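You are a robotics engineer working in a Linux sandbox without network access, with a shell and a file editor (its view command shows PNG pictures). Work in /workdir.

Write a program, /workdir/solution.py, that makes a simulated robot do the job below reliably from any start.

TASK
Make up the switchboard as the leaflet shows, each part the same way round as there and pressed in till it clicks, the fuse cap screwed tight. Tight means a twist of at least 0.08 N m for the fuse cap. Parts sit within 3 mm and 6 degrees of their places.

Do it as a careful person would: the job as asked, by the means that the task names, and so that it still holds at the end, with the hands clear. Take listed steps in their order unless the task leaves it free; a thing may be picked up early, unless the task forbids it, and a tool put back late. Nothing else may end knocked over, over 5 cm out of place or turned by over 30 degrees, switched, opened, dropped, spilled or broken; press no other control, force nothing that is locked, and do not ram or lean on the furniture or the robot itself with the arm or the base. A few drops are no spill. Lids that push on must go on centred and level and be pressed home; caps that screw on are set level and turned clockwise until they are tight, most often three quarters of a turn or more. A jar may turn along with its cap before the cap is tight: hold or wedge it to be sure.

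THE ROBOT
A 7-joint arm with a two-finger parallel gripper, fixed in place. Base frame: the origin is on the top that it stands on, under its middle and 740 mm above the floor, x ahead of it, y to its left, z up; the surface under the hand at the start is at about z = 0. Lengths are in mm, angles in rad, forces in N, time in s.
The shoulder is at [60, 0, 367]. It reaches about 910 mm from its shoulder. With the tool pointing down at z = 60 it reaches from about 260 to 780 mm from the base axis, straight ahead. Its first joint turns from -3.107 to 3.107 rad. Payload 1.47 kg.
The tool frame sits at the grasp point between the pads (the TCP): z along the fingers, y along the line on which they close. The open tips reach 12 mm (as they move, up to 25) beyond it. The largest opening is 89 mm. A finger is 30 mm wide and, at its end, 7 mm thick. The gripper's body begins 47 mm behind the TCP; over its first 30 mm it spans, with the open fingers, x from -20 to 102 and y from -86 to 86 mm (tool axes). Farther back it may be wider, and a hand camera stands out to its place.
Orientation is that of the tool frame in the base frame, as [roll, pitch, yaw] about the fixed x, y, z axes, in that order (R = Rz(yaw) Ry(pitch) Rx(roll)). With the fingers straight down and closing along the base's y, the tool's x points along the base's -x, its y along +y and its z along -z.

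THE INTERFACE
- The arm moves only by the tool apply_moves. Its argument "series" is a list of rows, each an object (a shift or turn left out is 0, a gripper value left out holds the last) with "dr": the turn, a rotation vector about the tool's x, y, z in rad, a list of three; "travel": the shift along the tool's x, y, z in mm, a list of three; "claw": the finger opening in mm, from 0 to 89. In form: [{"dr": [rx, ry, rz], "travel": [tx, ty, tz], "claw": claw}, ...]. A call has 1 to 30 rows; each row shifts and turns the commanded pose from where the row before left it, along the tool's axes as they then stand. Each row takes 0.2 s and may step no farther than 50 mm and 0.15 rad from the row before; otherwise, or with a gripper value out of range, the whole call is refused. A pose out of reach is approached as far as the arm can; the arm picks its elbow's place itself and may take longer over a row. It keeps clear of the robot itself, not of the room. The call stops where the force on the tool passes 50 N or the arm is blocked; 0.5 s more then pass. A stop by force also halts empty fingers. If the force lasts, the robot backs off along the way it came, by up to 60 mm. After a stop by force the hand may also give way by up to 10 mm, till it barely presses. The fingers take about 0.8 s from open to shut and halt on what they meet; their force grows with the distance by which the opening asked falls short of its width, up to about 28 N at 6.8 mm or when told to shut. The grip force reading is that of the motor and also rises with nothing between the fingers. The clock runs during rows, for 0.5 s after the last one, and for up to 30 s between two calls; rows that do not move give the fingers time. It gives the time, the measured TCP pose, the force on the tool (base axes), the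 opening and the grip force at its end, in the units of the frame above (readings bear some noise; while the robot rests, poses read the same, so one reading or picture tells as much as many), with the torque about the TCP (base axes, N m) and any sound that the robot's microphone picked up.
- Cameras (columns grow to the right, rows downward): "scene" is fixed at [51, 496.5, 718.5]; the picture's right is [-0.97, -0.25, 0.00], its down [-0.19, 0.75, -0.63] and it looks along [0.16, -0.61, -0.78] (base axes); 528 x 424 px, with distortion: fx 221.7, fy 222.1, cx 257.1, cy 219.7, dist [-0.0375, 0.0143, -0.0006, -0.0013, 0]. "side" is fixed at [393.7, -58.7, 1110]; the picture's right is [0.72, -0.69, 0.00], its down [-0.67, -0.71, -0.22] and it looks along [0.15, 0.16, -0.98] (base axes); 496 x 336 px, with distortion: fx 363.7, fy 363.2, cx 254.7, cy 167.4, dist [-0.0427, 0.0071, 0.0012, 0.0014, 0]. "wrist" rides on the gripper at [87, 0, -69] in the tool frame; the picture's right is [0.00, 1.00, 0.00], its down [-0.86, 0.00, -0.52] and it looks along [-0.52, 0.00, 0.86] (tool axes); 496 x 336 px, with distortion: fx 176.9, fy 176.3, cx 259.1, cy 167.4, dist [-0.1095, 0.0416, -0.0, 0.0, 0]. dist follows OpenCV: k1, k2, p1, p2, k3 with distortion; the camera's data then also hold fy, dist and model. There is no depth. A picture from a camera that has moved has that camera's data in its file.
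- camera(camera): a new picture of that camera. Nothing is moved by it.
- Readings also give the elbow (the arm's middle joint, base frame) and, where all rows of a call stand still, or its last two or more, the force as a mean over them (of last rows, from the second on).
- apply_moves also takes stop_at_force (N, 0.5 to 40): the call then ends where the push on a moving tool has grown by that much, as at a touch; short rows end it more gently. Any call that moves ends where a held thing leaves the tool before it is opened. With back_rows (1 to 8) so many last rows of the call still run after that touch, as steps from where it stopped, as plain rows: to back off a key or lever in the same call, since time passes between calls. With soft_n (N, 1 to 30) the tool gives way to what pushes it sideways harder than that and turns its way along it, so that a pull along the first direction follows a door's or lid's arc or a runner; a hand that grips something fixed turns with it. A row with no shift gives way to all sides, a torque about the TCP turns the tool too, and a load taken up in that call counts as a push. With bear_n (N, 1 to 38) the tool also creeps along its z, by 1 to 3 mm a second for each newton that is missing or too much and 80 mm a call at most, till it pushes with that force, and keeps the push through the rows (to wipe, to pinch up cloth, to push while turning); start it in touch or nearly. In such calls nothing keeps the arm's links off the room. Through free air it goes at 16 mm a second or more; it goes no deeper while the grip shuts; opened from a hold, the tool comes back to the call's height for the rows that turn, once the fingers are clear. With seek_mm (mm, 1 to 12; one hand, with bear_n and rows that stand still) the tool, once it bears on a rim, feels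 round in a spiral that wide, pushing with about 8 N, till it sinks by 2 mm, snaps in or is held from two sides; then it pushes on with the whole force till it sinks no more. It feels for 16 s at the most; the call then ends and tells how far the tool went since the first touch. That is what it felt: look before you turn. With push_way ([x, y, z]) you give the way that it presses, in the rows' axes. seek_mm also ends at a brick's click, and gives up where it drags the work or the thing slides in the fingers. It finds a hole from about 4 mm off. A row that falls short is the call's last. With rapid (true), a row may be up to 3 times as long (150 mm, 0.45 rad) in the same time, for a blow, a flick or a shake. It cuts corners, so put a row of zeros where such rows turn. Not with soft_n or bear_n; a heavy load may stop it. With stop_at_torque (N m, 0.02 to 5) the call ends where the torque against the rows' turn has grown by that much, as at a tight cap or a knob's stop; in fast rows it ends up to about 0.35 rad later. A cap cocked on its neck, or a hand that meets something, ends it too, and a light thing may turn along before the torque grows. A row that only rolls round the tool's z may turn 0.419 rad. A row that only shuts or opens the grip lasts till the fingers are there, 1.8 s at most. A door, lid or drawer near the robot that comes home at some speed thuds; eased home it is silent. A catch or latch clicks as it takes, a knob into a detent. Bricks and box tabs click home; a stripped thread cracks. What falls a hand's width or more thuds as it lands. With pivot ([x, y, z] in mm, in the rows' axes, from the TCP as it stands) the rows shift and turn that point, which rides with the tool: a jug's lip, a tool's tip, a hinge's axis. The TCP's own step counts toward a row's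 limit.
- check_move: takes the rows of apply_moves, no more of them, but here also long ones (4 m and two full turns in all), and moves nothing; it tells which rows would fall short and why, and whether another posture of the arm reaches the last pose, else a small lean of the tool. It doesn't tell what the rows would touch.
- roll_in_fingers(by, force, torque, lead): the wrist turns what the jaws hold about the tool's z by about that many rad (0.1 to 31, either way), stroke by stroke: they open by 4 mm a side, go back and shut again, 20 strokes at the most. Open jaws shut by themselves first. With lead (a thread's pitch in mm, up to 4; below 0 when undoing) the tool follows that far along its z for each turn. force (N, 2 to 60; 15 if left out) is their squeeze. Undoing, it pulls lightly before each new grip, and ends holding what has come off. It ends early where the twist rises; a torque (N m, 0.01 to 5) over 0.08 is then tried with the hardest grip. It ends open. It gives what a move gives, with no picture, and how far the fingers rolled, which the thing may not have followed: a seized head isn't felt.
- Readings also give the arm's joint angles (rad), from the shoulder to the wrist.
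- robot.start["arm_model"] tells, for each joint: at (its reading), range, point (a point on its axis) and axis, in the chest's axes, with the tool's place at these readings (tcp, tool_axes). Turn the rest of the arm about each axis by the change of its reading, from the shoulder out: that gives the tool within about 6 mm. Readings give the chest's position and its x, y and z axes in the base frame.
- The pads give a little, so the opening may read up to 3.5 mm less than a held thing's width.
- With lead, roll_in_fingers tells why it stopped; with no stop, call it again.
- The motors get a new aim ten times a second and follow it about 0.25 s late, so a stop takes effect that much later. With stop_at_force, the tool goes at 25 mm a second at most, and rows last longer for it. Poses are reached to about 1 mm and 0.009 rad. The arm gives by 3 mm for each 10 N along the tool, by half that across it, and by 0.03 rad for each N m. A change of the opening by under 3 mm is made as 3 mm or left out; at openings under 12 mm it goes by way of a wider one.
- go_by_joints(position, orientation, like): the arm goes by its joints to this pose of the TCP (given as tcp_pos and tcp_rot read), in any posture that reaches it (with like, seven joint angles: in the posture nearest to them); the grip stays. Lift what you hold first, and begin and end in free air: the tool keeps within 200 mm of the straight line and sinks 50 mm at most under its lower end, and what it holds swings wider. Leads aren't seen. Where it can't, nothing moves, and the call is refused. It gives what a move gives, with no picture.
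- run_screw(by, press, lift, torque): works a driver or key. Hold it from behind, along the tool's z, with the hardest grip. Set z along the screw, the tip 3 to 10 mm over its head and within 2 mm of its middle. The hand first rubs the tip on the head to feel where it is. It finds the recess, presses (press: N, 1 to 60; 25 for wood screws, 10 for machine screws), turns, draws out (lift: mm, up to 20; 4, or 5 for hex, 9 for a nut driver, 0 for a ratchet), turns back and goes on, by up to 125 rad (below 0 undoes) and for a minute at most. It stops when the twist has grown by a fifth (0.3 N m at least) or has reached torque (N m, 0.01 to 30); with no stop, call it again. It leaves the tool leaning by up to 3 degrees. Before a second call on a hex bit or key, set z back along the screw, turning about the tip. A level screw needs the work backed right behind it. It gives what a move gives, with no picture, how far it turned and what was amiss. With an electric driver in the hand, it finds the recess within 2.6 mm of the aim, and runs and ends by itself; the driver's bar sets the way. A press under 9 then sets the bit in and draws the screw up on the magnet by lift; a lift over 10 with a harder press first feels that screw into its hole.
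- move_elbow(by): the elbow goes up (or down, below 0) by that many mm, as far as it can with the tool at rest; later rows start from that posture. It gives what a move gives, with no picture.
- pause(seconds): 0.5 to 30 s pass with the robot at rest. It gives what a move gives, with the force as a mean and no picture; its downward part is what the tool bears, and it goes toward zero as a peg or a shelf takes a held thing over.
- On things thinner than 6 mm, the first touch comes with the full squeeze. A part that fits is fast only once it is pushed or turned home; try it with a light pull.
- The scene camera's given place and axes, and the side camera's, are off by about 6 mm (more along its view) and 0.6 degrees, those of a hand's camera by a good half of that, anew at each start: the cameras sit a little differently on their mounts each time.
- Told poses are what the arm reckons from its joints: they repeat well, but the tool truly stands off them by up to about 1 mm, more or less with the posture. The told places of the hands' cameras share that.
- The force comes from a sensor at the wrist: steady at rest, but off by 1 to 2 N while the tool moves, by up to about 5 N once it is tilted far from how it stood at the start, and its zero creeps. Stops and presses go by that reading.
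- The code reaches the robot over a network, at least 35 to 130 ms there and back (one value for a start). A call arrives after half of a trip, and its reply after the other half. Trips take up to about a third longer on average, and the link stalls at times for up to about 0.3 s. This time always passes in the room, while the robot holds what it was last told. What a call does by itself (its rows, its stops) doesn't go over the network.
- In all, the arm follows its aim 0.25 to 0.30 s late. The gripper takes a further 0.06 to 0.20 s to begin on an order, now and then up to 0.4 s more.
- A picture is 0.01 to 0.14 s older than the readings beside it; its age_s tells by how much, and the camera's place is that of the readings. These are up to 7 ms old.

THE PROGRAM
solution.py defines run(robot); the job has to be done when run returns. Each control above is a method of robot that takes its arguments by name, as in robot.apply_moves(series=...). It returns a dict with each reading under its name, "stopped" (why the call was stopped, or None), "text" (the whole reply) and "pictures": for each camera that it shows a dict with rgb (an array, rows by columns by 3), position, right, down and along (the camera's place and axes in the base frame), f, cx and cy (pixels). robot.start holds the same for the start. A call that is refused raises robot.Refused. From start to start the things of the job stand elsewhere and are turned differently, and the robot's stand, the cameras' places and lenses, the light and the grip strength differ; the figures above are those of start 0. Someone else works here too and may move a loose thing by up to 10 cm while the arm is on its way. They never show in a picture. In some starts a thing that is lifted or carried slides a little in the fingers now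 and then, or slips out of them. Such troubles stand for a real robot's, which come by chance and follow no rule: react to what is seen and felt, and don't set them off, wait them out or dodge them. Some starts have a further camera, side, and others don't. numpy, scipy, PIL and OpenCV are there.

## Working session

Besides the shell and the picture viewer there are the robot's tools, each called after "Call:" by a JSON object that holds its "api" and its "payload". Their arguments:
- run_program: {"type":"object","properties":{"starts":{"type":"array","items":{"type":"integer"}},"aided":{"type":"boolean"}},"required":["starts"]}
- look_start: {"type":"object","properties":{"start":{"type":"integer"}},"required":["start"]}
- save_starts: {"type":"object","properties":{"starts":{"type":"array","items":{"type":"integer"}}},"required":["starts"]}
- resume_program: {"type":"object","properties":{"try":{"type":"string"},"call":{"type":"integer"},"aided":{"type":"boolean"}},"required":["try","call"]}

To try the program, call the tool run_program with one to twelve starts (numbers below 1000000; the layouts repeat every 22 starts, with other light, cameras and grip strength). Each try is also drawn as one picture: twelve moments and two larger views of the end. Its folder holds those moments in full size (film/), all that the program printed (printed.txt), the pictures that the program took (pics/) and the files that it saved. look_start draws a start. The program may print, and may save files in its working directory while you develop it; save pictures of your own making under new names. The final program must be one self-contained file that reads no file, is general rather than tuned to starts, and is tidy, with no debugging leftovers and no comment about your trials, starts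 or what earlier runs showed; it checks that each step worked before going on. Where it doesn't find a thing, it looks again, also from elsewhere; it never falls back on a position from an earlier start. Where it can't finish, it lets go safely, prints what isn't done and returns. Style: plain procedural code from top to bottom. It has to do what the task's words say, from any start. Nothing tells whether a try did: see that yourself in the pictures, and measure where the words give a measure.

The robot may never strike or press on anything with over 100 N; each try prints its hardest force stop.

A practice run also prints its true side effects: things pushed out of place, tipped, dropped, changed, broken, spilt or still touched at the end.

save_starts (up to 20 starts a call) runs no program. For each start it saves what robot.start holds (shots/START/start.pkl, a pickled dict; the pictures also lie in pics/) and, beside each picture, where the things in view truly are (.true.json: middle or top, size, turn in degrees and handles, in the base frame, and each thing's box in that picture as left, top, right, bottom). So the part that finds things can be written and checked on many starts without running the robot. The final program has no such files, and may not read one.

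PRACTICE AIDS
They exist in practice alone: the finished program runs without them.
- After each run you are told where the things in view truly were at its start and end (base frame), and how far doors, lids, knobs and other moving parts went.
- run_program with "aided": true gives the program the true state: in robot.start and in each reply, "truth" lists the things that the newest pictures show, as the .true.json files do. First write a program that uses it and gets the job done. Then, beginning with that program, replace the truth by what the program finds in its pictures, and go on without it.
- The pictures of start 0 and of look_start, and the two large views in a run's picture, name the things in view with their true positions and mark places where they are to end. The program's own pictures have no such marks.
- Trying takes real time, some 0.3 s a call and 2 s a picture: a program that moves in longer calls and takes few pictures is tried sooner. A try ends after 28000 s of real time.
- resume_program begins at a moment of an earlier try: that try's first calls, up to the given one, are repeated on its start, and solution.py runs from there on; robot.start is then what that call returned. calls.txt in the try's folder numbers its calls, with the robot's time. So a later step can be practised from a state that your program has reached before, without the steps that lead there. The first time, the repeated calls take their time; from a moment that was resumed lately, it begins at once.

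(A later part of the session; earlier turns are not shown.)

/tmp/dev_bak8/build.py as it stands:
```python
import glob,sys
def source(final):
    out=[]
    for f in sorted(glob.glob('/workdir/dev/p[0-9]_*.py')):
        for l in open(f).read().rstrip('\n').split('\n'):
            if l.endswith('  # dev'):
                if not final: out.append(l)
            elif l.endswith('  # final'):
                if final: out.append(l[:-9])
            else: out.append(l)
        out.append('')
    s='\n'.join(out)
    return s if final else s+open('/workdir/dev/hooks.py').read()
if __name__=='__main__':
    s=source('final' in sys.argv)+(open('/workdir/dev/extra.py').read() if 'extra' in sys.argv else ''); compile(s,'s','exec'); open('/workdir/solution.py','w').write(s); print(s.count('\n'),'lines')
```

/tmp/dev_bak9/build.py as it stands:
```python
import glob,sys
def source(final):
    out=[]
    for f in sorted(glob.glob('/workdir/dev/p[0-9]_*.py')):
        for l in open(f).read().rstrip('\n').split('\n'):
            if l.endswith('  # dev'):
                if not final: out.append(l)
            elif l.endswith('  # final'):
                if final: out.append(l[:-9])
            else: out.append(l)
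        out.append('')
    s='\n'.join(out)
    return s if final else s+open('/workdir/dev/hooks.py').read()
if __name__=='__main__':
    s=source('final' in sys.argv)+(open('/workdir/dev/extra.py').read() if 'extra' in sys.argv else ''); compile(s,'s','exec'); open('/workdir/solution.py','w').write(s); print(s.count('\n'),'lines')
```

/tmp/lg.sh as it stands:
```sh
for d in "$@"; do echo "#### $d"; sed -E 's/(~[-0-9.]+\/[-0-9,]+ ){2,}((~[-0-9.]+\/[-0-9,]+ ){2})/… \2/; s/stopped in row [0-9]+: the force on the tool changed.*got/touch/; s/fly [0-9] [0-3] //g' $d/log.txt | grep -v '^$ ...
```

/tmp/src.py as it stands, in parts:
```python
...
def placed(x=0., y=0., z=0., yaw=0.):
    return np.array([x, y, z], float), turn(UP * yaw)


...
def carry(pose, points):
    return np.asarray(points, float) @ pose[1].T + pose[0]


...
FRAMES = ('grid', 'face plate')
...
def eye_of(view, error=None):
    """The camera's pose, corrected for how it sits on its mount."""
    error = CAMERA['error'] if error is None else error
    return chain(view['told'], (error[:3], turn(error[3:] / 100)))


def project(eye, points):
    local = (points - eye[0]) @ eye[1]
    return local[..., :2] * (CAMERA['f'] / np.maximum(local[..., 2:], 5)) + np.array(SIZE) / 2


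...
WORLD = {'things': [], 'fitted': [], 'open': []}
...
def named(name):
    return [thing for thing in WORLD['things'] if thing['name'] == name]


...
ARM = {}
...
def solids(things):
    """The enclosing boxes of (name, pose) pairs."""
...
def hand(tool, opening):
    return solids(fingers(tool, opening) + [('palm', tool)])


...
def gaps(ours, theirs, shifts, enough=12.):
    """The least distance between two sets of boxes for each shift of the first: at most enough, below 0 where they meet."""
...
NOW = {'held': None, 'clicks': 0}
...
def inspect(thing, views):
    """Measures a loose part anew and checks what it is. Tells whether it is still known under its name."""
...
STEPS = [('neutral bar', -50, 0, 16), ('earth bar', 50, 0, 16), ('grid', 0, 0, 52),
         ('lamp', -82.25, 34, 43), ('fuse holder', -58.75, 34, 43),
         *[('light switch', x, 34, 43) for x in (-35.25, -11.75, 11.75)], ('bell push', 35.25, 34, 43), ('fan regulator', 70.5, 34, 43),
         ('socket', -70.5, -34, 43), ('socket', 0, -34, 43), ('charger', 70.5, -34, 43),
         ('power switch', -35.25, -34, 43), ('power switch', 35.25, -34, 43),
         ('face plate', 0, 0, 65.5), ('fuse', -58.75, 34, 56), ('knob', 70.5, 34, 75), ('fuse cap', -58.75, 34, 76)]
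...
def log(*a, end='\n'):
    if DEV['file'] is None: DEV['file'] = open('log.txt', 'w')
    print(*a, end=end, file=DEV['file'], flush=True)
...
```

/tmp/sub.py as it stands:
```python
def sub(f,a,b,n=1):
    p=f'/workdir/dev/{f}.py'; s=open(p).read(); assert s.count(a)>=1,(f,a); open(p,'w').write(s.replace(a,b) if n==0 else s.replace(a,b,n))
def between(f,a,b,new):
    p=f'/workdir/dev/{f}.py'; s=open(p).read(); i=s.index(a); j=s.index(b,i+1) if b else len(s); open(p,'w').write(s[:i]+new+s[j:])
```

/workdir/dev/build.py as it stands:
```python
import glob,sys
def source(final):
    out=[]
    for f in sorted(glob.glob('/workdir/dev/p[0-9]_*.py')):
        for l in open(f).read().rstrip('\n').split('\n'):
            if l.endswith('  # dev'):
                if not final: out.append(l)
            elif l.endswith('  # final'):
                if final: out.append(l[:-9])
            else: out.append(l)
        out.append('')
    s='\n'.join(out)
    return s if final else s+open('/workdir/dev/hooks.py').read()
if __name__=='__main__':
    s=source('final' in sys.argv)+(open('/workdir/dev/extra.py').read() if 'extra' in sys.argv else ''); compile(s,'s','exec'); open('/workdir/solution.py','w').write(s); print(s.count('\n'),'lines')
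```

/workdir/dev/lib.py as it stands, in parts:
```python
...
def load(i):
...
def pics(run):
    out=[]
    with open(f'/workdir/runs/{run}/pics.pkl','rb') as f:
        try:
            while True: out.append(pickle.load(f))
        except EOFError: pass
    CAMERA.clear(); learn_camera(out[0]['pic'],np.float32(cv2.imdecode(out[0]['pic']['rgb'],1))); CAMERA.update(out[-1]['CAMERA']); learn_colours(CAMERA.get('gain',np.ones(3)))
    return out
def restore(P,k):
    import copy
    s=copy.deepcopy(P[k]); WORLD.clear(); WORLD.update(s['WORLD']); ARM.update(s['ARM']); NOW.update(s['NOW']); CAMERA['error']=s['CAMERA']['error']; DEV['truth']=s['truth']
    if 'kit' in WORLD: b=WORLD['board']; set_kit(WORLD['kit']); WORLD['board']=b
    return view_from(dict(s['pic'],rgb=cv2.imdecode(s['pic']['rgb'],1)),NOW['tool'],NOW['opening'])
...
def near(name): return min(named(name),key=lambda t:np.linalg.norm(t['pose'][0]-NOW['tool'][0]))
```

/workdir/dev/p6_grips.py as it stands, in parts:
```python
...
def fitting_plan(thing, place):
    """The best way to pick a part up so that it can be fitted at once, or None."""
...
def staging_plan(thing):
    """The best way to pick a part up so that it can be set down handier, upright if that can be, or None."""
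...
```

```bash
cd /workdir; python3 - <<'E'
exec(open('/tmp/sub.py').read())
between('p6_grips',"    rooms = np.array([np.minimum(gaps(hand","\n\ndef way_in","""    outer, inner = (np.array([gaps(hand(tool, opening), boxes, shifts) for opening in openings]) for boxes in (others, own))
    room = np.minimum(np.minimum(outer, inner - 1).max(0).round(1), gaps(hand(tool, width), others, shifts) + .5)
    return room, openings[np.minimum(outer - 3, inner - 1).round(1).clip(None, 6).argmax(0)]
""")
E
sed -n '/^def room_for/,/^def way_in/p' dev/p6_grips.py
cd dev; export OMP_NUM_THREADS=1 OPENBLAS_NUM_THREADS=1; cat > c13.py <<'E'
from lib import *
new_room=room_for
def old_room(thing, tool, width, others, shifts):
    own, openings = solids([(thing['name'], thing['pose'])]), np.minimum(width + np.array([6, 10, 17, 28]), min(3 * width + 6, 88))
    rooms = np.array([np.minimum(gaps(hand(tool, opening), others, shifts), gaps(hand(tool, opening), own, shifts) - 1) for opening in openings]).round(1)
    return np.minimum(rooms.max(0), gaps(hand(tool, width), others, shifts) + .5), openings[rooms.clip(None, 6).argmax(0)]
import lib
for run in ['035_start95','035_start98','035_start99','035_start93','035_start97','035_start91'][int(sys.argv[1])::2]:
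    out=[]
    for k,(name,*spot) in enumerate(STEPS):
        s=pickle.load(open(f'/workdir/runs/{run}/step{k}.pkl','rb')); WORLD.clear(); WORLD.update(s['WORLD']); ARM.update(s['ARM']); NOW.update(s['NOW'])
        for th in named(name)[:1]:
            r=[]
            for f in (old_room,new_room):
                lib.room_for=f; p=fitting_plan(th,placed(*spot))
                if not p or p['cost']>4: p=staging_plan(th) if name not in FRAMES else p
                r.append(p and (round(p['cost'],1),int(p['opening'])))
            if r[0]!=r[1]: out.append('%s %s>%s'%(name,*[x and '%.1f/%d'%x for x in r]))
    print(run,' | '.join(out),flush=True)
E
(python3 c13.py 0 > /tmp/a.txt 2>&1 & sleep 1; python3 c13.py 1 > /tmp/b.txt 2>&1; wait); cat /tmp/a.txt /tmp/b.txt; cd ..; grep -n camera runs/035_start122/calls.txt | sed -n '60,64p'; W=200 bash /tmp/lg.sh runs/035_start122 | awk '/^== 17/{p=1} /^== 18/{exit} p'
```

```text
def room_for(thing, tool, width, others, shifts):
    """For each shift of a grip: how much room the fingers have at their best opening, and that opening."""
    own, openings = solids([(thing['name'], thing['pose'])]), np.minimum(width + np.array([6, 10, 17, 28]), min(3 * width + 6, 88))
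    outer, inner = (np.array([gaps(hand(tool, opening), boxes, shifts) for opening in openings]) for boxes in (others, own))
    room = np.minimum(np.minimum(outer, inner - 1).max(0).round(1), gaps(hand(tool, width), others, shifts) + .5)
    return room, openings[np.minimum(outer - 3, inner - 1).round(1).clip(None, 6).argmax(0)]


def way_in(thing, tool, width, part, others, least=1.3):
035_start95 earth bar -0.3/29>-0.3/40 | grid -0.6/60>-0.6/67 | fuse holder 0.4/55>0.4/51 | bell push 0.3/62>0.3/55
035_start99 grid -0.6/60>-0.6/67 | fuse holder 0.2/62>0.2/55 | light switch 0.3/55>0.3/51 | light switch 0.3/55>0.3/51 | fan regulator 0.4/56>0.4/52
035_start97 neutral bar 1.1/22>1.1/18 | grid -0.7/60>-0.7/67 | fuse holder 0.2/62>0.2/55 | bell push 0.2/62>0.2/55 | socket 0.4/63>0.4/56 | knob 2.0/46>2.0/39
035_start98 grid -0.7/60>-0.7/67 | fuse holder 0.2/62>0.2/55 | socket 0.3/63>0.3/56 | charger 0.3/63>0.3/56
035_start93 grid -0.6/60>-0.6/67 | light switch 0.4/40>0.4/33 | bell push 0.2/62>0.2/55 | charger -0.1/62>-0.1/73 | power switch 0.6/40>0.6/33
035_start91 grid -0.6/60>-0.6/67 | power switch 0.5/62>0.5/73 | power switch 0.5/62>0.5/73
628:628 964.5 s camera
643:643 993.4 s camera
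650:650 1003.8 s camera
672:672 1036.8 s camera
675:675 1040.3 s camera
== 17 knob t=986.0 real 1638
take knob fit cost -0.2 lean 0 open 57
#60 inspect knob {'knob': 1.7}
    moved 0.8 6.5° t0
grasp True [ 0.8 -0.5 -1.1] 29.6 of 29.6
#61 grip 0.33 0.41  [-0.3  0.8 -0. ] [ 0. -2. -0.] board 0.62 [-0.7  1.1] -359.85 floor -1.5 probe 7.6 True seek 2.0 [-0.3  0.7] thumb 1.4 … ~3.9/-4,3,16 ~2.8/-4,4,17 click
thumb lift -0.2
```

```bash
cd /workdir; python3 - <<'E'
exec(open('/tmp/sub.py').read())
between('p6_grips',"    outer, inner = (np.array([gaps(hand","\n\ndef way_in","""    outer, roomy, inner = (np.array([gaps(hand(tool, opening + extra), boxes, shifts) for opening in openings])
                           for extra, boxes in ((0, others), (6, others), (0, own)))
    rooms = np.minimum(outer, inner - 1).round(1)
    best = np.minimum(rooms, roomy.round(1)).clip(None, 6).argmax(0)
    return np.minimum(rooms.max(0), gaps(hand(tool, width), others, shifts) + .5), openings[best]
""")
E
cd dev; export OMP_NUM_THREADS=1 OPENBLAS_NUM_THREADS=1; (python3 c13.py 0 > /tmp/a.txt 2>&1 & sleep 1; python3 c13.py 1 > /tmp/b.txt 2>&1; wait); cat /tmp/a.txt /tmp/b.txt; cd ..; sed -n '660,672p' runs/035_start122/calls.txt
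cd dev; cat > c14.py <<'E'
from lib import *
from PIL import Image
import re
ims=[]
for run in ('035_start91','035_start95','035_start98'):
    L=open(f'/workdir/runs/{run}/log.txt').read(); P=pics(run)
    for name in ('lamp','fuse holder','charger','neutral bar','earth bar'):
        k=int(re.findall(r'#(\d+) inspect %s \{.+\n.*\ngrasp True'%name,L)[-1]); v=restore(P,k); th=near(name)
        # rectified top view
        top={'lamp':33,'fuse holder':32,'charger':31}.get(name,16)
        x,y=np.meshgrid(np.linspace(-34,34,310),np.linspace(34,-34,310)); pts=carry(th['pose'],np.stack([x,y,0*x+top],-1))
        im=cv2.remap(v['rgb'],np.float32(project(eye_of(v),pts)),None,cv2.INTER_CUBIC); ims.append((255*(im.clip(0,255)/255)**.7).astype(np.uint8))
Image.fromarray(np.vstack([np.hstack(ims[k:k+5]) for k in (0,5,10)])).save('/tmp/a.png')
E
python3 c14.py
```

```text
035_start95 fuse holder 0.4/55>0.4/51 | bell push 0.3/62>0.3/55
035_start99 fuse holder 0.2/62>0.2/55 | light switch 0.3/55>0.3/51 | light switch 0.3/55>0.3/51
035_start97 neutral bar 1.1/22>1.1/18 | fuse holder 0.2/62>0.2/55 | bell push 0.2/62>0.2/55 | socket 0.4/63>0.4/56
035_start98 fuse holder 0.2/62>0.2/55 | socket 0.3/63>0.3/56 | charger 0.3/63>0.3/56
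035_start93 earth bar -0.3/40>-0.3/29 | bell push 0.2/62>0.2/55 | power switch 0.6/40>0.6/33
035_start91 
660 1019.5 s apply_moves
661 1020.5 s apply_moves
662 1022.5 s apply_moves
663 1023.5 s apply_moves
664 1024.6 s apply_moves
665 1025.7 s apply_moves
666 1026.7 s apply_moves
667 1027.6 s apply_moves
668 1028.9 s apply_moves
669 1034.0 s go_by_joints
670 1035.8 s go_by_joints
671 1036.7 s apply_moves
672 1036.8 s camera
```

View /tmp/a.png

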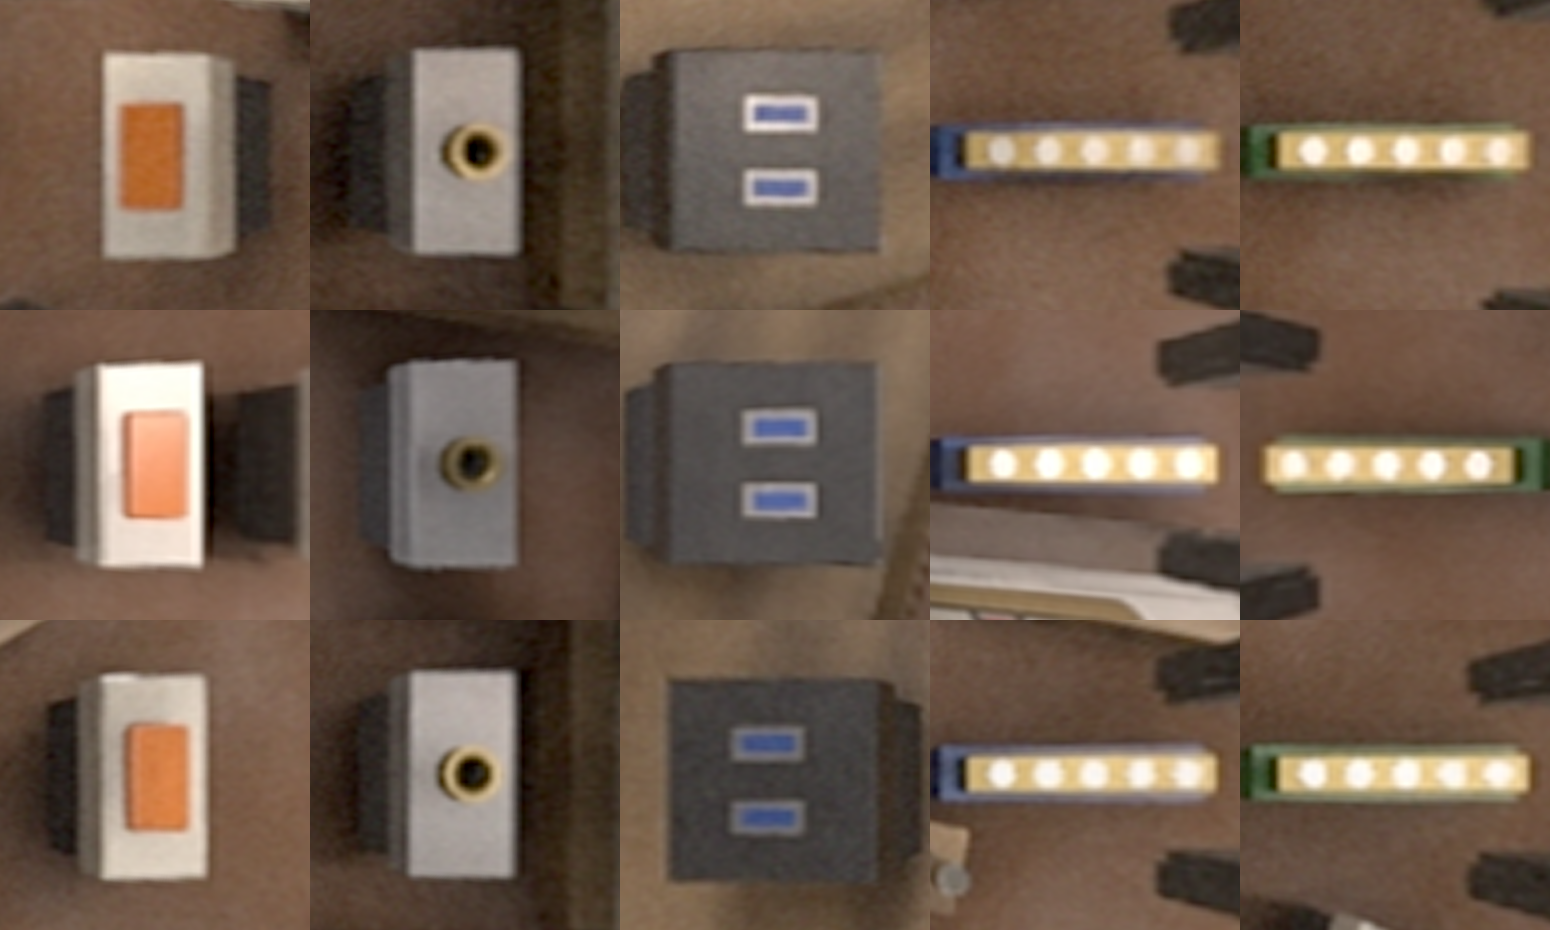

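```bash
cd /workdir/dev; export OMP_NUM_THREADS=1 OPENBLAS_NUM_THREADS=1; cat > c11.py <<'E'
from lib import *
P=pics('035_start122')
for _ in range(2):
    vs=[restore(P,k) for k in (62,63)]; th=named('fuse cap')[0]
    print(inspect(th,vs)); p=fitting_plan(th,placed(-58.75,34,76)) or staging_plan(th); print(p and p['cost'])
E
python3 c11.py; cd ..; python3 dev/build.py
```

```text
inspect fuse cap {'fuse cap': 1.63}
    moved 17.8 180.0° t0
True
5.162073131526558
inspect fuse cap {'fuse cap': 1.64}
    moved 17.8 180.0° t0
True
5.162073131526558
1912 lines
```

Call:
{"api": "run_program", "payload": {"starts": [144,123,124,125,126,127,129,130,131,132,133,135]}}

```text
start 144: the program ran to its end; ended at 2986 s after 1162 calls; force stops 0; side effects: none; picture: runs/036_start144/film.png
truly, at the start (base frame, mm): cartridge fuse middle [360.0, -414.0, 28.0], turned 180.0 degrees; neutral bar middle [403.0, -418.0, 21.0], turned 107.0 degrees; earth bar middle [150.0, -260.0, 21.0], turned 67.0 degrees; grey grid middle [615.0, -391.0, 26.0], turned 180.0 degrees; indicator lamp middle [631.0, -269.0, 29.0], turned 180.0 degrees; fuse holder middle [195.0, -269.0, 30.0], turned 180.0 degrees; light switch middle [525.0, -269.0, 30.0], turned 180.0 degrees; light switch middle [684.0, -269.0, 30.0], turned 180.0 degrees; light switch middle [283.0, -434.0, 30.0], turned 107.0 degrees; bell push middle [-18.0, -250.0, 30.0], turned 159.0 degrees; fan regulator middle [607.0, -191.0, 32.0], turned 180.0 degrees; socket module middle [396.0, -120.0, 16.0], turned -120.0 degrees; socket module middle [60.0, -196.0, 28.0], turned -67.0 degrees; charger module middle [296.0, -105.0, 16.0], turned -162.0 degrees; power switch middle [578.0,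 -269.0, 30.0], turned 180.0 degrees; power switch middle [71.0, -258.0, 30.0], turned -109.0 degrees
truly, at the end (base frame, mm): cartridge fuse middle [360.0, -414.0, 28.0], turned 180.0 degrees; neutral bar middle [411.0, -265.0, 25.0], turned 0.0 degrees; earth bar middle [311.0, -265.0, 25.0], turned 180.0 degrees; grey grid middle [353.0, -265.0, 59.0], turned 180.0 degrees; indicator lamp middle [522.0, -98.0, 17.0], turned -165.0 degrees; fuse holder middle [195.0, -269.0, 30.0], turned 180.0 degrees; light switch middle [525.0, -269.0, 30.0], turned 180.0 degrees; light switch middle [684.0, -269.0, 30.0], turned 180.0 degrees; light switch middle [283.0, -434.0, 30.0], turned 107.0 degrees; bell push middle [-18.0, -250.0, 30.0], turned 158.0 degrees; fan regulator middle [607.0, -191.0, 32.0], turned 180.0 degrees; socket module middle [396.0, -120.0, 16.0], turned -120.0 degrees; socket module middle [60.0, -196.0, 28.0], turned -67.0 degrees; charger module middle [296.0, -105.0, 16.0], turned -162.0 degrees; power switch middle [578.0, -269.0, 30.0], turned 180.0 degrees; power switch middle [71.0, -258.0, 30.0], turned -109.0 degrees
Stopped: the lamp did not go home. Not fitted: lamp, fuse holder, light switch, light switch, light switch, bell push, fan regulator, socket, socket, charger, power switch, power switch, face plate, fuse, knob, fuse cap.
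fitted 3

start 123: the program ran to its end; ended at 1135 s after 769 calls; force stops 0; side effects: none; picture: runs/036_start123/film.png
truly, at the start (base frame, mm): neutral bar middle [566.0, 60.0, 21.0], turned -39.0 degrees; earth bar middle [605.0, -56.0, 21.0], turned 138.0 degrees; grey grid middle [407.0, 146.0, 26.0], turned -45.0 degrees; indicator lamp middle [310.0, 71.0, 29.0], turned -45.0 degrees; fuse holder middle [674.0, -57.0, 30.0], turned 130.0 degrees; light switch middle [385.0, -4.0, 30.0], turned -45.0 degrees; light switch middle [211.0, 207.0, 11.0], turned -27.0 degrees; light switch middle [655.0, -275.0, 30.0], turned -45.0 degrees; bell push middle [693.0, -313.0, 30.0], turned -45.0 degrees; fan regulator middle [406.0, -194.0, 32.0], turned -47.0 degrees; socket module middle [326.0, -56.0, 28.0], turned -45.0 degrees; socket module middle [563.0, -348.0, 28.0], turned -138.0 degrees; charger module middle [476.0, -312.0, 16.0], turned -142.0 degrees; power switch middle [347.0, 33.0, 30.0], turned -45.0 degrees; power switch middle [730.0, -350.0, 30.0], turned -45.0 degrees; gold face plate middle [768.0, -215.0, 28.0], turned -45.0 degrees
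truly, at the end (base frame, mm): neutral bar middle [463.0, -89.0, 25.0], turned -45.0 degrees; earth bar middle [533.0, -160.0, 25.0], turned -45.0 degrees; grey grid middle [498.0, -124.0, 59.0], turned -45.0 degrees; indicator lamp middle [464.0, -42.0, 61.0], turned -45.0 degrees; fuse holder middle [481.0, -59.0, 61.0], turned 135.0 degrees; light switch middle [514.0, -92.0, 62.0], turned -45.0 degrees; light switch middle [531.0, -109.0, 61.0], turned -45.0 degrees; light switch middle [498.0, -75.0, 62.0], turned -45.0 degrees; bell push middle [547.0, -125.0, 61.0], turned -45.0 degrees; fan regulator middle [572.0, -151.0, 63.0], turned -46.0 degrees; socket module middle [424.0, -98.0, 59.0], turned -45.0 degrees; socket module middle [474.0, -148.0, 59.0], turned -45.0 degrees; charger module middle [523.0, -198.0, 59.0], turned 135.0 degrees; power switch middle [449.0, -123.0, 62.0], turned -45.0 degrees; power switch middle [499.0, -173.0, 62.0], turned -45.0 degrees; gold face plate middle [498.0, -124.0, 69.0], turned -45.0 degrees
fitted 19

start 124: the program ran to its end; ended at 1061 s after 742 calls; force stops 0; side effects: none; picture: runs/036_start124/film.png
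truly, at the start (base frame, mm): neutral bar middle [514.0, 32.0, 21.0], turned 124.0 degrees; earth bar middle [609.0, -74.0, 21.0], turned -45.0 degrees; grey grid middle [407.0, 146.0, 26.0], turned -45.0 degrees; indicator lamp middle [310.0, 71.0, 29.0], turned -45.0 degrees; fuse holder middle [618.0, -238.0, 30.0], turned -45.0 degrees; light switch middle [385.0, -4.0, 30.0], turned -45.0 degrees; light switch middle [272.0, 108.0, 30.0], turned -45.0 degrees; light switch middle [655.0, -275.0, 30.0], turned -45.0 degrees; bell push middle [693.0, -313.0, 30.0], turned -45.0 degrees; fan regulator middle [272.0, -1.0, 32.0], turned -45.0 degrees; socket module middle [326.0, -56.0, 28.0], turned -45.0 degrees; socket module middle [572.0, -357.0, 28.0], turned 14.0 degrees; charger module middle [430.0, -266.0, 16.0], turned 172.0 degrees; power switch middle [347.0, 33.0, 30.0], turned -45.0 degrees; power switch middle [743.0, -371.0, 30.0], turned 90.0 degrees; gold face plate middle [768.0, -215.0, 28.0], turned -45.0 degrees
truly, at the end (base frame, mm): neutral bar middle [463.0, -89.0, 25.0], turned 135.0 degrees; earth bar middle [533.0, -160.0, 25.0], turned -45.0 degrees; grey grid middle [498.0, -124.0, 59.0], turned -45.0 degrees; indicator lamp middle [465.0, -42.0, 61.0], turned -45.0 degrees; fuse holder middle [481.0, -59.0, 61.0], turned -45.0 degrees; light switch middle [514.0, -92.0, 62.0], turned -46.0 degrees; light switch middle [531.0, -109.0, 61.0], turned -45.0 degrees; light switch middle [498.0, -75.0, 62.0], turned -46.0 degrees; bell push middle [547.0, -126.0, 62.0], turned -45.0 degrees; fan regulator middle [572.0, -151.0, 63.0], turned -46.0 degrees; socket module middle [424.0, -98.0, 59.0], turned -45.0 degrees; socket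 module middle [474.0, -148.0, 59.0], turned -45.0 degrees; charger module middle [523.0, -199.0, 59.0], turned 135.0 degrees; power switch middle [449.0, -123.0, 62.0], turned -45.0 degrees; power switch middle [499.0, -173.0, 61.0], turned -45.0 degrees; gold face plate middle [498.0, -124.0, 69.0], turned -45.0 degrees
fitted 19

start 125: the program ran to its end; ended at 1070 s after 745 calls; force stops 0; side effects: none; picture: runs/036_start125/film.png
truly, at the start (base frame, mm): neutral bar middle [522.0, 18.0, 21.0], turned 171.0 degrees; earth bar middle [645.0, -10.0, 21.0], turned -53.0 degrees; grey grid middle [407.0, 146.0, 26.0], turned -45.0 degrees; indicator lamp middle [310.0, 71.0, 29.0], turned -45.0 degrees; fuse holder middle [604.0, -242.0, 30.0], turned -14.0 degrees; light switch middle [385.0, -4.0, 30.0], turned -45.0 degrees; light switch middle [272.0, 108.0, 30.0], turned -45.0 degrees; light switch middle [655.0, -275.0, 30.0], turned -45.0 degrees; bell push middle [693.0, -313.0, 30.0], turned -45.0 degrees; fan regulator middle [272.0, -1.0, 32.0], turned -45.0 degrees; socket module middle [326.0, -56.0, 28.0], turned -45.0 degrees; socket module middle [631.0, -462.0, 16.0], turned -120.0 degrees; charger module middle [512.0, -380.0, 16.0], turned -171.0 degrees; power switch middle [347.0, 33.0, 30.0], turned -45.0 degrees; power switch middle [730.0, -350.0, 30.0], turned -45.0 degrees; gold face plate middle [768.0, -215.0, 28.0], turned -45.0 degrees
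truly, at the end (base frame, mm): neutral bar middle [463.0, -90.0, 25.0], turned 135.0 degrees; earth bar middle [533.0, -161.0, 25.0], turned -45.0 degrees; grey grid middle [498.0, -125.0, 59.0], turned -45.0 degrees; indicator lamp middle [465.0, -43.0, 61.0], turned -46.0 degrees; fuse holder middle [481.0, -59.0, 62.0], turned -45.0 degrees; light switch middle [514.0, -93.0, 61.0], turned -45.0 degrees; light switch middle [531.0, -109.0, 62.0], turned -45.0 degrees; light switch middle [498.0, -76.0, 61.0], turned -46.0 degrees; bell push middle [547.0, -126.0, 62.0], turned -45.0 degrees; fan regulator middle [572.0, -151.0, 63.0], turned -45.0 degrees; socket module middle [424.0, -99.0, 59.0], turned -45.0 degrees; socket module middle [474.0, -149.0, 59.0], turned -45.0 degrees; charger module middle [524.0, -199.0, 59.0], turned 135.0 degrees; power switch middle [449.0, -124.0, 62.0], turned -45.0 degrees; power switch middle [499.0, -174.0, 62.0], turned -45.0 degrees; gold face plate middle [498.0, -125.0, 69.0], turned -45.0 degrees
fitted 19

start 126: the program ran to its end; ended at 1120 s after 754 calls; force stops 0; side effects: none; picture: runs/036_start126/film.png
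truly, at the start (base frame, mm): neutral bar middle [566.0, -29.0, 21.0], turned -22.0 degrees; earth bar middle [639.0, -82.0, 21.0], turned -45.0 degrees; grey grid middle [407.0, 146.0, 26.0], turned -45.0 degrees; indicator lamp middle [310.0, 71.0, 29.0], turned -45.0 degrees; fuse holder middle [618.0, -238.0, 30.0], turned -45.0 degrees; light switch middle [385.0, -4.0, 30.0], turned -45.0 degrees; light switch middle [272.0, 108.0, 30.0], turned -45.0 degrees; light switch middle [662.0, -42.0, 30.0], turned 124.0 degrees; bell push middle [693.0, -313.0, 30.0], turned -45.0 degrees; fan regulator middle [272.0, -1.0, 32.0], turned -45.0 degrees; socket module middle [423.0, -211.0, 28.0], turned 47.0 degrees; socket module middle [607.0, -467.0, 16.0], turned 85.0 degrees; charger module middle [519.0, -351.0, 16.0], turned -140.0 degrees; power switch middle [536.0, 40.0, 30.0], turned -117.0 degrees; power switch middle [738.0, -374.0, 30.0], turned 80.0 degrees; gold face plate middle [768.0, -215.0, 28.0], turned -45.0 degrees
truly, at the end (base frame, mm): neutral bar middle [463.0, -89.0, 25.0], turned -45.0 degrees; earth bar middle [534.0, -160.0, 25.0], turned -45.0 degrees; grey grid middle [498.0, -125.0, 59.0], turned -45.0 degrees; indicator lamp middle [464.0, -43.0, 61.0], turned -45.0 degrees; fuse holder middle [481.0, -59.0, 61.0], turned -45.0 degrees; light switch middle [498.0, -75.0, 62.0], turned -45.0 degrees; light switch middle [531.0, -109.0, 61.0], turned -45.0 degrees; light switch middle [514.0, -92.0, 62.0], turned -45.0 degrees; bell push middle [547.0, -126.0, 62.0], turned -45.0 degrees; fan regulator middle [572.0, -150.0, 63.0], turned -45.0 degrees; socket module middle [424.0, -99.0, 59.0], turned -45.0 degrees; socket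 module middle [474.0, -149.0, 59.0], turned -45.0 degrees; charger module middle [524.0, -199.0, 59.0], turned 135.0 degrees; power switch middle [450.0, -124.0, 62.0], turned -45.0 degrees; power switch middle [499.0, -174.0, 61.0], turned -45.0 degrees; gold face plate middle [498.0, -125.0, 69.0], turned -45.0 degrees
fitted 19

start 127: the program ran to its end; ended at 1136 s after 749 calls; force stops 0; side effects: none; picture: runs/036_start127/film.png
truly, at the start (base frame, mm): neutral bar middle [583.0, 20.0, 21.0], turned -97.0 degrees; earth bar middle [527.0, 45.0, 21.0], turned 42.0 degrees; grey grid middle [407.0, 146.0, 26.0], turned -45.0 degrees; indicator lamp middle [310.0, 71.0, 29.0], turned -45.0 degrees; fuse holder middle [618.0, -238.0, 30.0], turned -45.0 degrees; light switch middle [385.0, -4.0, 30.0], turned -45.0 degrees; light switch middle [272.0, 108.0, 30.0], turned -45.0 degrees; light switch middle [655.0, -275.0, 30.0], turned -45.0 degrees; bell push middle [750.0, -402.0, 30.0], turned -139.0 degrees; fan regulator middle [272.0, -1.0, 32.0], turned -45.0 degrees; socket module middle [326.0, -56.0, 28.0], turned -45.0 degrees; socket module middle [621.0, -351.0, 28.0], turned -45.0 degrees; charger module middle [530.0, -372.0, 16.0], turned -153.0 degrees; power switch middle [347.0, 33.0, 30.0], turned -45.0 degrees; power switch middle [730.0, -350.0, 30.0], turned -45.0 degrees; gold face plate middle [768.0, -215.0, 28.0], turned -45.0 degrees
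truly, at the end (base frame, mm): neutral bar middle [464.0, -89.0, 25.0], turned 135.0 degrees; earth bar middle [534.0, -160.0, 25.0], turned -45.0 degrees; grey grid middle [499.0, -125.0, 59.0], turned -45.0 degrees; indicator lamp middle [465.0, -42.0, 61.0], turned -45.0 degrees; fuse holder middle [481.0, -59.0, 62.0], turned -45.0 degrees; light switch middle [515.0, -92.0, 61.0], turned -45.0 degrees; light switch middle [531.0, -109.0, 62.0], turned -45.0 degrees; light switch middle [498.0, -76.0, 61.0], turned -45.0 degrees; bell push middle [548.0, -126.0, 62.0], turned -45.0 degrees; fan regulator middle [573.0, -151.0, 63.0], turned -46.0 degrees; socket module middle [475.0, -149.0, 59.0], turned -45.0 degrees; socket module middle [425.0, -99.0, 59.0], turned -45.0 degrees; charger module middle [525.0, -199.0, 59.0], turned 135.0 degrees; power switch middle [450.0, -124.0, 62.0], turned -45.0 degrees; power switch middle [500.0, -174.0, 62.0], turned -45.0 degrees; gold face plate middle [499.0, -125.0, 69.0], turned -45.0 degrees
fitted 19

start 129: the program ran to its end; ended at 1163 s after 776 calls; force stops 0; side effects: none; picture: runs/036_start129/film.png
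truly, at the start (base frame, mm): neutral bar middle [571.0, 14.0, 21.0], turned -117.0 degrees; earth bar middle [649.0, -115.0, 21.0], turned 174.0 degrees; grey grid middle [407.0, 146.0, 26.0], turned -45.0 degrees; indicator lamp middle [310.0, 71.0, 29.0], turned -45.0 degrees; fuse holder middle [602.0, -234.0, 30.0], turned -102.0 degrees; light switch middle [385.0, -4.0, 30.0], turned -45.0 degrees; light switch middle [272.0, 108.0, 30.0], turned -45.0 degrees; light switch middle [655.0, -275.0, 30.0], turned -45.0 degrees; bell push middle [759.0, -395.0, 30.0], turned 87.0 degrees; fan regulator middle [272.0, -1.0, 32.0], turned -45.0 degrees; socket module middle [400.0, -264.0, 16.0], turned -139.0 degrees; socket module middle [593.0, -422.0, 16.0], turned -130.0 degrees; charger module middle [504.0, -370.0, 16.0], turned 142.0 degrees; power switch middle [347.0, 33.0, 30.0], turned -45.0 degrees; power switch middle [716.0, -330.0, 30.0], turned -130.0 degrees; gold face plate middle [768.0, -215.0, 28.0], turned -45.0 degrees
truly, at the end (base frame, mm): neutral bar middle [463.0, -89.0, 25.0], turned -45.0 degrees; earth bar middle [533.0, -160.0, 25.0], turned 135.0 degrees; grey grid middle [498.0, -125.0, 59.0], turned -45.0 degrees; indicator lamp middle [465.0, -42.0, 61.0], turned -45.0 degrees; fuse holder middle [481.0, -59.0, 62.0], turned -45.0 degrees; light switch middle [515.0, -92.0, 62.0], turned -46.0 degrees; light switch middle [531.0, -109.0, 62.0], turned -45.0 degrees; light switch middle [498.0, -76.0, 62.0], turned -46.0 degrees; bell push middle [547.0, -126.0, 62.0], turned -45.0 degrees; fan regulator middle [572.0, -151.0, 63.0], turned -45.0 degrees; socket module middle [474.0, -148.0, 59.0], turned -45.0 degrees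; socket module middle [425.0, -98.0, 59.0], turned -45.0 degrees; charger module middle [523.0, -199.0, 59.0], turned 134.0 degrees; power switch middle [449.0, -123.0, 62.0], turned -45.0 degrees; power switch middle [499.0, -174.0, 62.0], turned -45.0 degrees; gold face plate middle [498.0, -125.0, 69.0], turned -45.0 degrees
fitted 19

start 130: the program ran to its end; ended at 2975 s after 1166 calls; force stops 0; side effects: none; picture: runs/036_start130/film.png
truly, at the start (base frame, mm): neutral bar middle [451.0, 78.0, 21.0], turned 133.0 degrees; earth bar middle [516.0, 103.0, 21.0], turned 9.0 degrees; grey grid middle [337.0, 216.0, 26.0], turned -45.0 degrees; indicator lamp middle [239.0, 141.0, 29.0], turned -45.0 degrees; fuse holder middle [547.0, -167.0, 30.0], turned -45.0 degrees; light switch middle [307.0, 47.0, 30.0], turned -157.0 degrees; light switch middle [195.0, 211.0, 30.0], turned 32.0 degrees; light switch middle [585.0, -204.0, 30.0], turned -45.0 degrees; bell push middle [672.0, -322.0, 30.0], turned 134.0 degrees; fan regulator middle [201.0, 69.0, 32.0], turned -45.0 degrees; socket module middle [255.0, 15.0, 28.0], turned -45.0 degrees; socket module middle [543.0, -367.0, 21.0], turned 151.0 degrees; charger module middle [356.0, -215.0, 16.0], turned 33.0 degrees; power switch middle [276.0, 104.0, 30.0], turned -45.0 degrees; power switch middle [660.0, -279.0, 30.0], turned -45.0 degrees; gold face plate middle [697.0, -144.0, 28.0], turned -45.0 degrees
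truly, at the end (base frame, mm): cartridge fuse middle [534.0, 53.0, 28.0], turned -45.0 degrees; neutral bar middle [392.0, -18.0, 25.0], turned 135.0 degrees; earth bar middle [463.0, -89.0, 25.0], turned -45.0 degrees; grey grid middle [437.0, -44.0, 59.0], turned -44.0 degrees; indicator lamp middle [475.0, 80.0, 29.0], turned -77.0 degrees; fuse holder middle [548.0, -167.0, 30.0], turned -45.0 degrees; light switch middle [307.0, 47.0, 30.0], turned -157.0 degrees; light switch middle [196.0, 211.0, 30.0], turned 31.0 degrees; light switch middle [585.0, -204.0, 30.0], turned -45.0 degrees; bell push middle [673.0, -322.0, 30.0], turned 134.0 degrees; fan regulator middle [201.0, 70.0, 32.0], turned -45.0 degrees; socket module middle [256.0, 15.0, 28.0], turned -45.0 degrees; socket module middle [541.0, -370.0, 16.0], turned 143.0 degrees; charger module middle [356.0, -215.0, 16.0], turned 33.0 degrees; power switch middle [277.0, 104.0, 30.0], turned -45.0 degrees; power switch middle [660.0, -279.0, 30.0], turned -45.0 degrees
Stopped: the lamp did not go home. Not fitted: lamp, fuse holder, light switch, light switch, light switch, bell push, fan regulator, socket, socket, charger, power switch, power switch, face plate, fuse, knob, fuse cap.
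fitted 3

start 131: the program ran to its end; ended at 1119 s after 756 calls; force stops 0; side effects: none; picture: runs/036_start131/film.png
truly, at the start (base frame, mm): neutral bar middle [434.0, 395.0, 21.0], turned -4.0 degrees; earth bar middle [545.0, 428.0, 21.0], turned -101.0 degrees; grey grid middle [235.0, 391.0, 26.0], turned 0.0 degrees; indicator lamp middle [219.0, 269.0, 29.0], turned 0.0 degrees; fuse holder middle [646.0, 257.0, 30.0], turned -25.0 degrees; light switch middle [325.0, 269.0, 30.0], turned 0.0 degrees; light switch middle [166.0, 269.0, 30.0], turned 0.0 degrees; light switch middle [708.0, 269.0, 30.0], turned 0.0 degrees; bell push middle [761.0, 269.0, 30.0], turned 0.0 degrees; fan regulator middle [243.0, 191.0, 32.0], turned 0.0 degrees; socket module middle [320.0, 191.0, 28.0], turned 0.0 degrees; socket module middle [700.0, 121.0, 16.0], turned 94.0 degrees; charger module middle [628.0, 109.0, 16.0], turned -30.0 degrees; power switch middle [272.0, 269.0, 30.0], turned 0.0 degrees; power switch middle [814.0, 269.0, 30.0], turned 0.0 degrees; gold face plate middle [745.0, 391.0, 28.0], turned 0.0 degrees
truly, at the end (base frame, mm): neutral bar middle [441.0, 264.0, 25.0], turned 0.0 degrees; earth bar middle [541.0, 264.0, 25.0], turned 0.0 degrees; grey grid middle [491.0, 264.0, 59.0], turned 0.0 degrees; indicator lamp middle [409.0, 298.0, 61.0], turned 0.0 degrees; fuse holder middle [432.0, 298.0, 61.0], turned 0.0 degrees; light switch middle [479.0, 298.0, 62.0], turned 0.0 degrees; light switch middle [503.0, 297.0, 62.0], turned 0.0 degrees; light switch middle [456.0, 298.0, 62.0], turned 0.0 degrees; bell push middle [526.0, 298.0, 61.0], turned 0.0 degrees; fan regulator middle [561.0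, 298.0, 63.0], turned 0.0 degrees; socket module middle [420.0, 230.0, 59.0], turned 0.0 degrees; socket module middle [491.0, 230.0, 59.0], turned 0.0 degrees; charger module middle [561.0, 230.0, 59.0], turned 0.0 degrees; power switch middle [456.0, 230.0, 61.0], turned 0.0 degrees; power switch middle [526.0, 230.0, 62.0], turned 0.0 degrees; gold face plate middle [491.0, 264.0, 69.0], turned 0.0 degrees
fitted 19

start 132: the program ran to its end; ended at 1061 s after 738 calls; force stops 0; side effects: none; picture: runs/036_start132/film.png
truly, at the start (base frame, mm): cartridge fuse middle [490.0, 364.0, 28.0], turned 0.0 degrees; neutral bar middle [583.0, 331.0, 21.0], turned 57.0 degrees; earth bar middle [399.0, 385.0, 21.0], turned -2.0 degrees; grey grid middle [235.0, 341.0, 26.0], turned 0.0 degrees; indicator lamp middle [219.0, 219.0, 29.0], turned 0.0 degrees; fuse holder middle [655.0, 219.0, 30.0], turned 0.0 degrees; light switch middle [431.0, 337.0, 30.0], turned -54.0 degrees; light switch middle [166.0, 219.0, 30.0], turned 0.0 degrees; light switch middle [708.0, 219.0, 30.0], turned 0.0 degrees; bell push middle [761.0, 219.0, 30.0], turned 0.0 degrees; fan regulator middle [243.0, 141.0, 32.0], turned 0.0 degrees; socket module middle [320.0, 141.0, 28.0], turned 0.0 degrees; socket module middle [733.0, 49.0, 16.0], turned -84.0 degrees; charger module middle [451.0, 43.0, 16.0], turned -43.0 degrees; power switch middle [272.0, 219.0, 30.0], turned 0.0 degrees; power switch middle [856.0, 223.0, 30.0], turned -109.0 degrees
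truly, at the end (base frame, mm): neutral bar middle [440.0, 214.0, 25.0], turned 0.0 degrees; earth bar middle [540.0, 214.0, 25.0], turned 0.0 degrees; grey grid middle [490.0, 214.0, 59.0], turned 0.0 degrees; indicator lamp middle [408.0, 248.0, 61.0], turned 0.0 degrees; fuse holder middle [431.0, 248.0, 61.0], turned 0.0 degrees; light switch middle [502.0, 248.0, 61.0], turned 0.0 degrees; light switch middle [478.0, 248.0, 62.0], turned 0.0 degrees; light switch middle [455.0, 248.0, 62.0], turned 0.0 degrees; bell push middle [525.0, 248.0, 62.0], turned 0.0 degrees; fan regulator middle [561.0, 248.0, 63.0], turned 0.0 degrees; socket module middle [420.0, 180.0, 59.0], turned 0.0 degrees; socket module middle [490.0, 180.0, 59.0], turned 0.0 degrees; charger module middle [561.0, 180.0, 59.0], turned 0.0 degrees; power switch middle [455.0, 180.0, 62.0], turned 0.0 degrees; power switch middle [525.0, 180.0, 61.0], turned 0.0 degrees; gold face plate middle [490.0, 214.0, 69.0], turned 0.0 degrees
fitted 19

start 133: the program ran to its end; ended at 1118 s after 743 calls; force stops 0; side effects: none; picture: runs/036_start133/film.png
truly, at the start (base frame, mm): neutral bar middle [561.0, 60.0, 21.0], turned 94.0 degrees; earth bar middle [665.0, -70.0, 21.0], turned -78.0 degrees; grey grid middle [407.0, 146.0, 26.0], turned -45.0 degrees; indicator lamp middle [310.0, 71.0, 29.0], turned -45.0 degrees; fuse holder middle [618.0, -238.0, 30.0], turned -45.0 degrees; light switch middle [385.0, -4.0, 30.0], turned -45.0 degrees; light switch middle [256.0, 213.0, 18.0], turned -53.0 degrees; light switch middle [655.0, -275.0, 30.0], turned -45.0 degrees; bell push middle [693.0, -313.0, 30.0], turned -45.0 degrees; fan regulator middle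 [272.0, -1.0, 32.0], turned -45.0 degrees; socket module middle [326.0, -56.0, 28.0], turned -45.0 degrees; socket module middle [640.0, -402.0, 28.0], turned 141.0 degrees; charger module middle [517.0, -329.0, 24.0], turned -83.0 degrees; power switch middle [347.0, 33.0, 30.0], turned -45.0 degrees; power switch middle [749.0, -383.0, 30.0], turned 177.0 degrees; gold face plate middle [768.0, -215.0, 28.0], turned -45.0 degrees
truly, at the end (base frame, mm): neutral bar middle [463.0, -90.0, 25.0], turned -45.0 degrees; earth bar middle [533.0, -161.0, 25.0], turned -45.0 degrees; grey grid middle [498.0, -125.0, 59.0], turned -45.0 degrees; indicator lamp middle [465.0, -43.0, 61.0], turned -45.0 degrees; fuse holder middle [481.0, -60.0, 61.0], turned -45.0 degrees; light switch middle [514.0, -93.0, 62.0], turned -45.0 degrees; light switch middle [531.0, -109.0, 62.0], turned -45.0 degrees; light switch middle [498.0, -76.0, 62.0], turned -45.0 degrees; bell push middle [547.0, -126.0, 62.0], turned -46.0 degrees; fan regulator middle [572.0, -151.0, 63.0], turned -45.0 degrees; socket module middle [424.0, -99.0, 59.0], turned -45.0 degrees; socket module middle [474.0, -149.0, 59.0], turned -46.0 degrees; charger module middle [524.0, -199.0, 59.0], turned -45.0 degrees; power switch middle [449.0, -124.0, 62.0], turned -45.0 degrees; power switch middle [499.0, -174.0, 62.0], turned -45.0 degrees; gold face plate middle [498.0, -125.0, 69.0], turned -45.0 degrees
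fitted 19

start 135: the program ran to its end; ended at 1267 s after 862 calls; force stops 0; side effects: none; picture: runs/036_start135/film.png
truly, at the start (base frame, mm): neutral bar middle [393.0, -289.0, 21.0], turned 83.0 degrees; earth bar middle [412.0, -431.0, 21.0], turned -92.0 degrees; grey grid middle [391.0, -85.0, 26.0], turned -90.0 degrees; indicator lamp middle [282.0, -51.0, 29.0], turned 28.0 degrees; fuse holder middle [269.0, -505.0, 30.0], turned -90.0 degrees; light switch middle [269.0, -175.0, 30.0], turned -90.0 degrees; light switch middle [278.0, 12.0, 30.0], turned 26.0 degrees; light switch middle [269.0, -558.0, 30.0], turned -90.0 degrees; bell push middle [261.0, -648.0, 30.0], turned -31.0 degrees; fan regulator middle [191.0, -93.0, 32.0], turned -90.0 degrees; socket module middle [191.0, -170.0, 28.0], turned -90.0 degrees; socket module middle [101.0, -626.0, 16.0], turned -143.0 degrees; charger module middle [150.0, -386.0, 28.0], turned -99.0 degrees; power switch middle [269.0, -122.0, 30.0], turned -90.0 degrees; power switch middle [257.0, -739.0, 18.0], turned 90.0 degrees; gold face plate middle [391.0, -595.0, 28.0], turned -90.0 degrees
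truly, at the end (base frame, mm): neutral bar middle [264.0, -290.0, 25.0], turned 90.0 degrees; earth bar middle [264.0, -390.0, 25.0], turned -90.0 degrees; grey grid middle [264.0, -340.0, 59.0], turned -90.0 degrees; indicator lamp middle [299.0, -258.0, 61.0], turned -90.0 degrees; fuse holder middle [298.0, -282.0, 61.0], turned -90.0 degrees; light switch middle [299.0, -329.0, 61.0], turned -90.0 degrees; light switch middle [298.0, -352.0, 62.0], turned -90.0 degrees; light switch middle [299.0, -305.0, 61.0], turned -90.0 degrees; bell push middle [299.0, -376.0, 62.0], turned -90.0 degrees; fan regulator middle [298.0, -411.0, 63.0], turned -91.0 degrees; socket module middle [230.0, -340.0, 59.0], turned -90.0 degrees; socket module middle [231.0, -270.0, 59.0], turned -90.0 degrees; charger module middle [230.0, -411.0, 59.0], turned -90.0 degrees; power switch middle [230.0, -305.0, 62.0], turned -90.0 degrees; power switch middle [231.0, -375.0, 61.0], turned -90.0 degrees; gold face plate middle [264.0, -340.0, 69.0], turned -90.0 degrees
fitted 19
```

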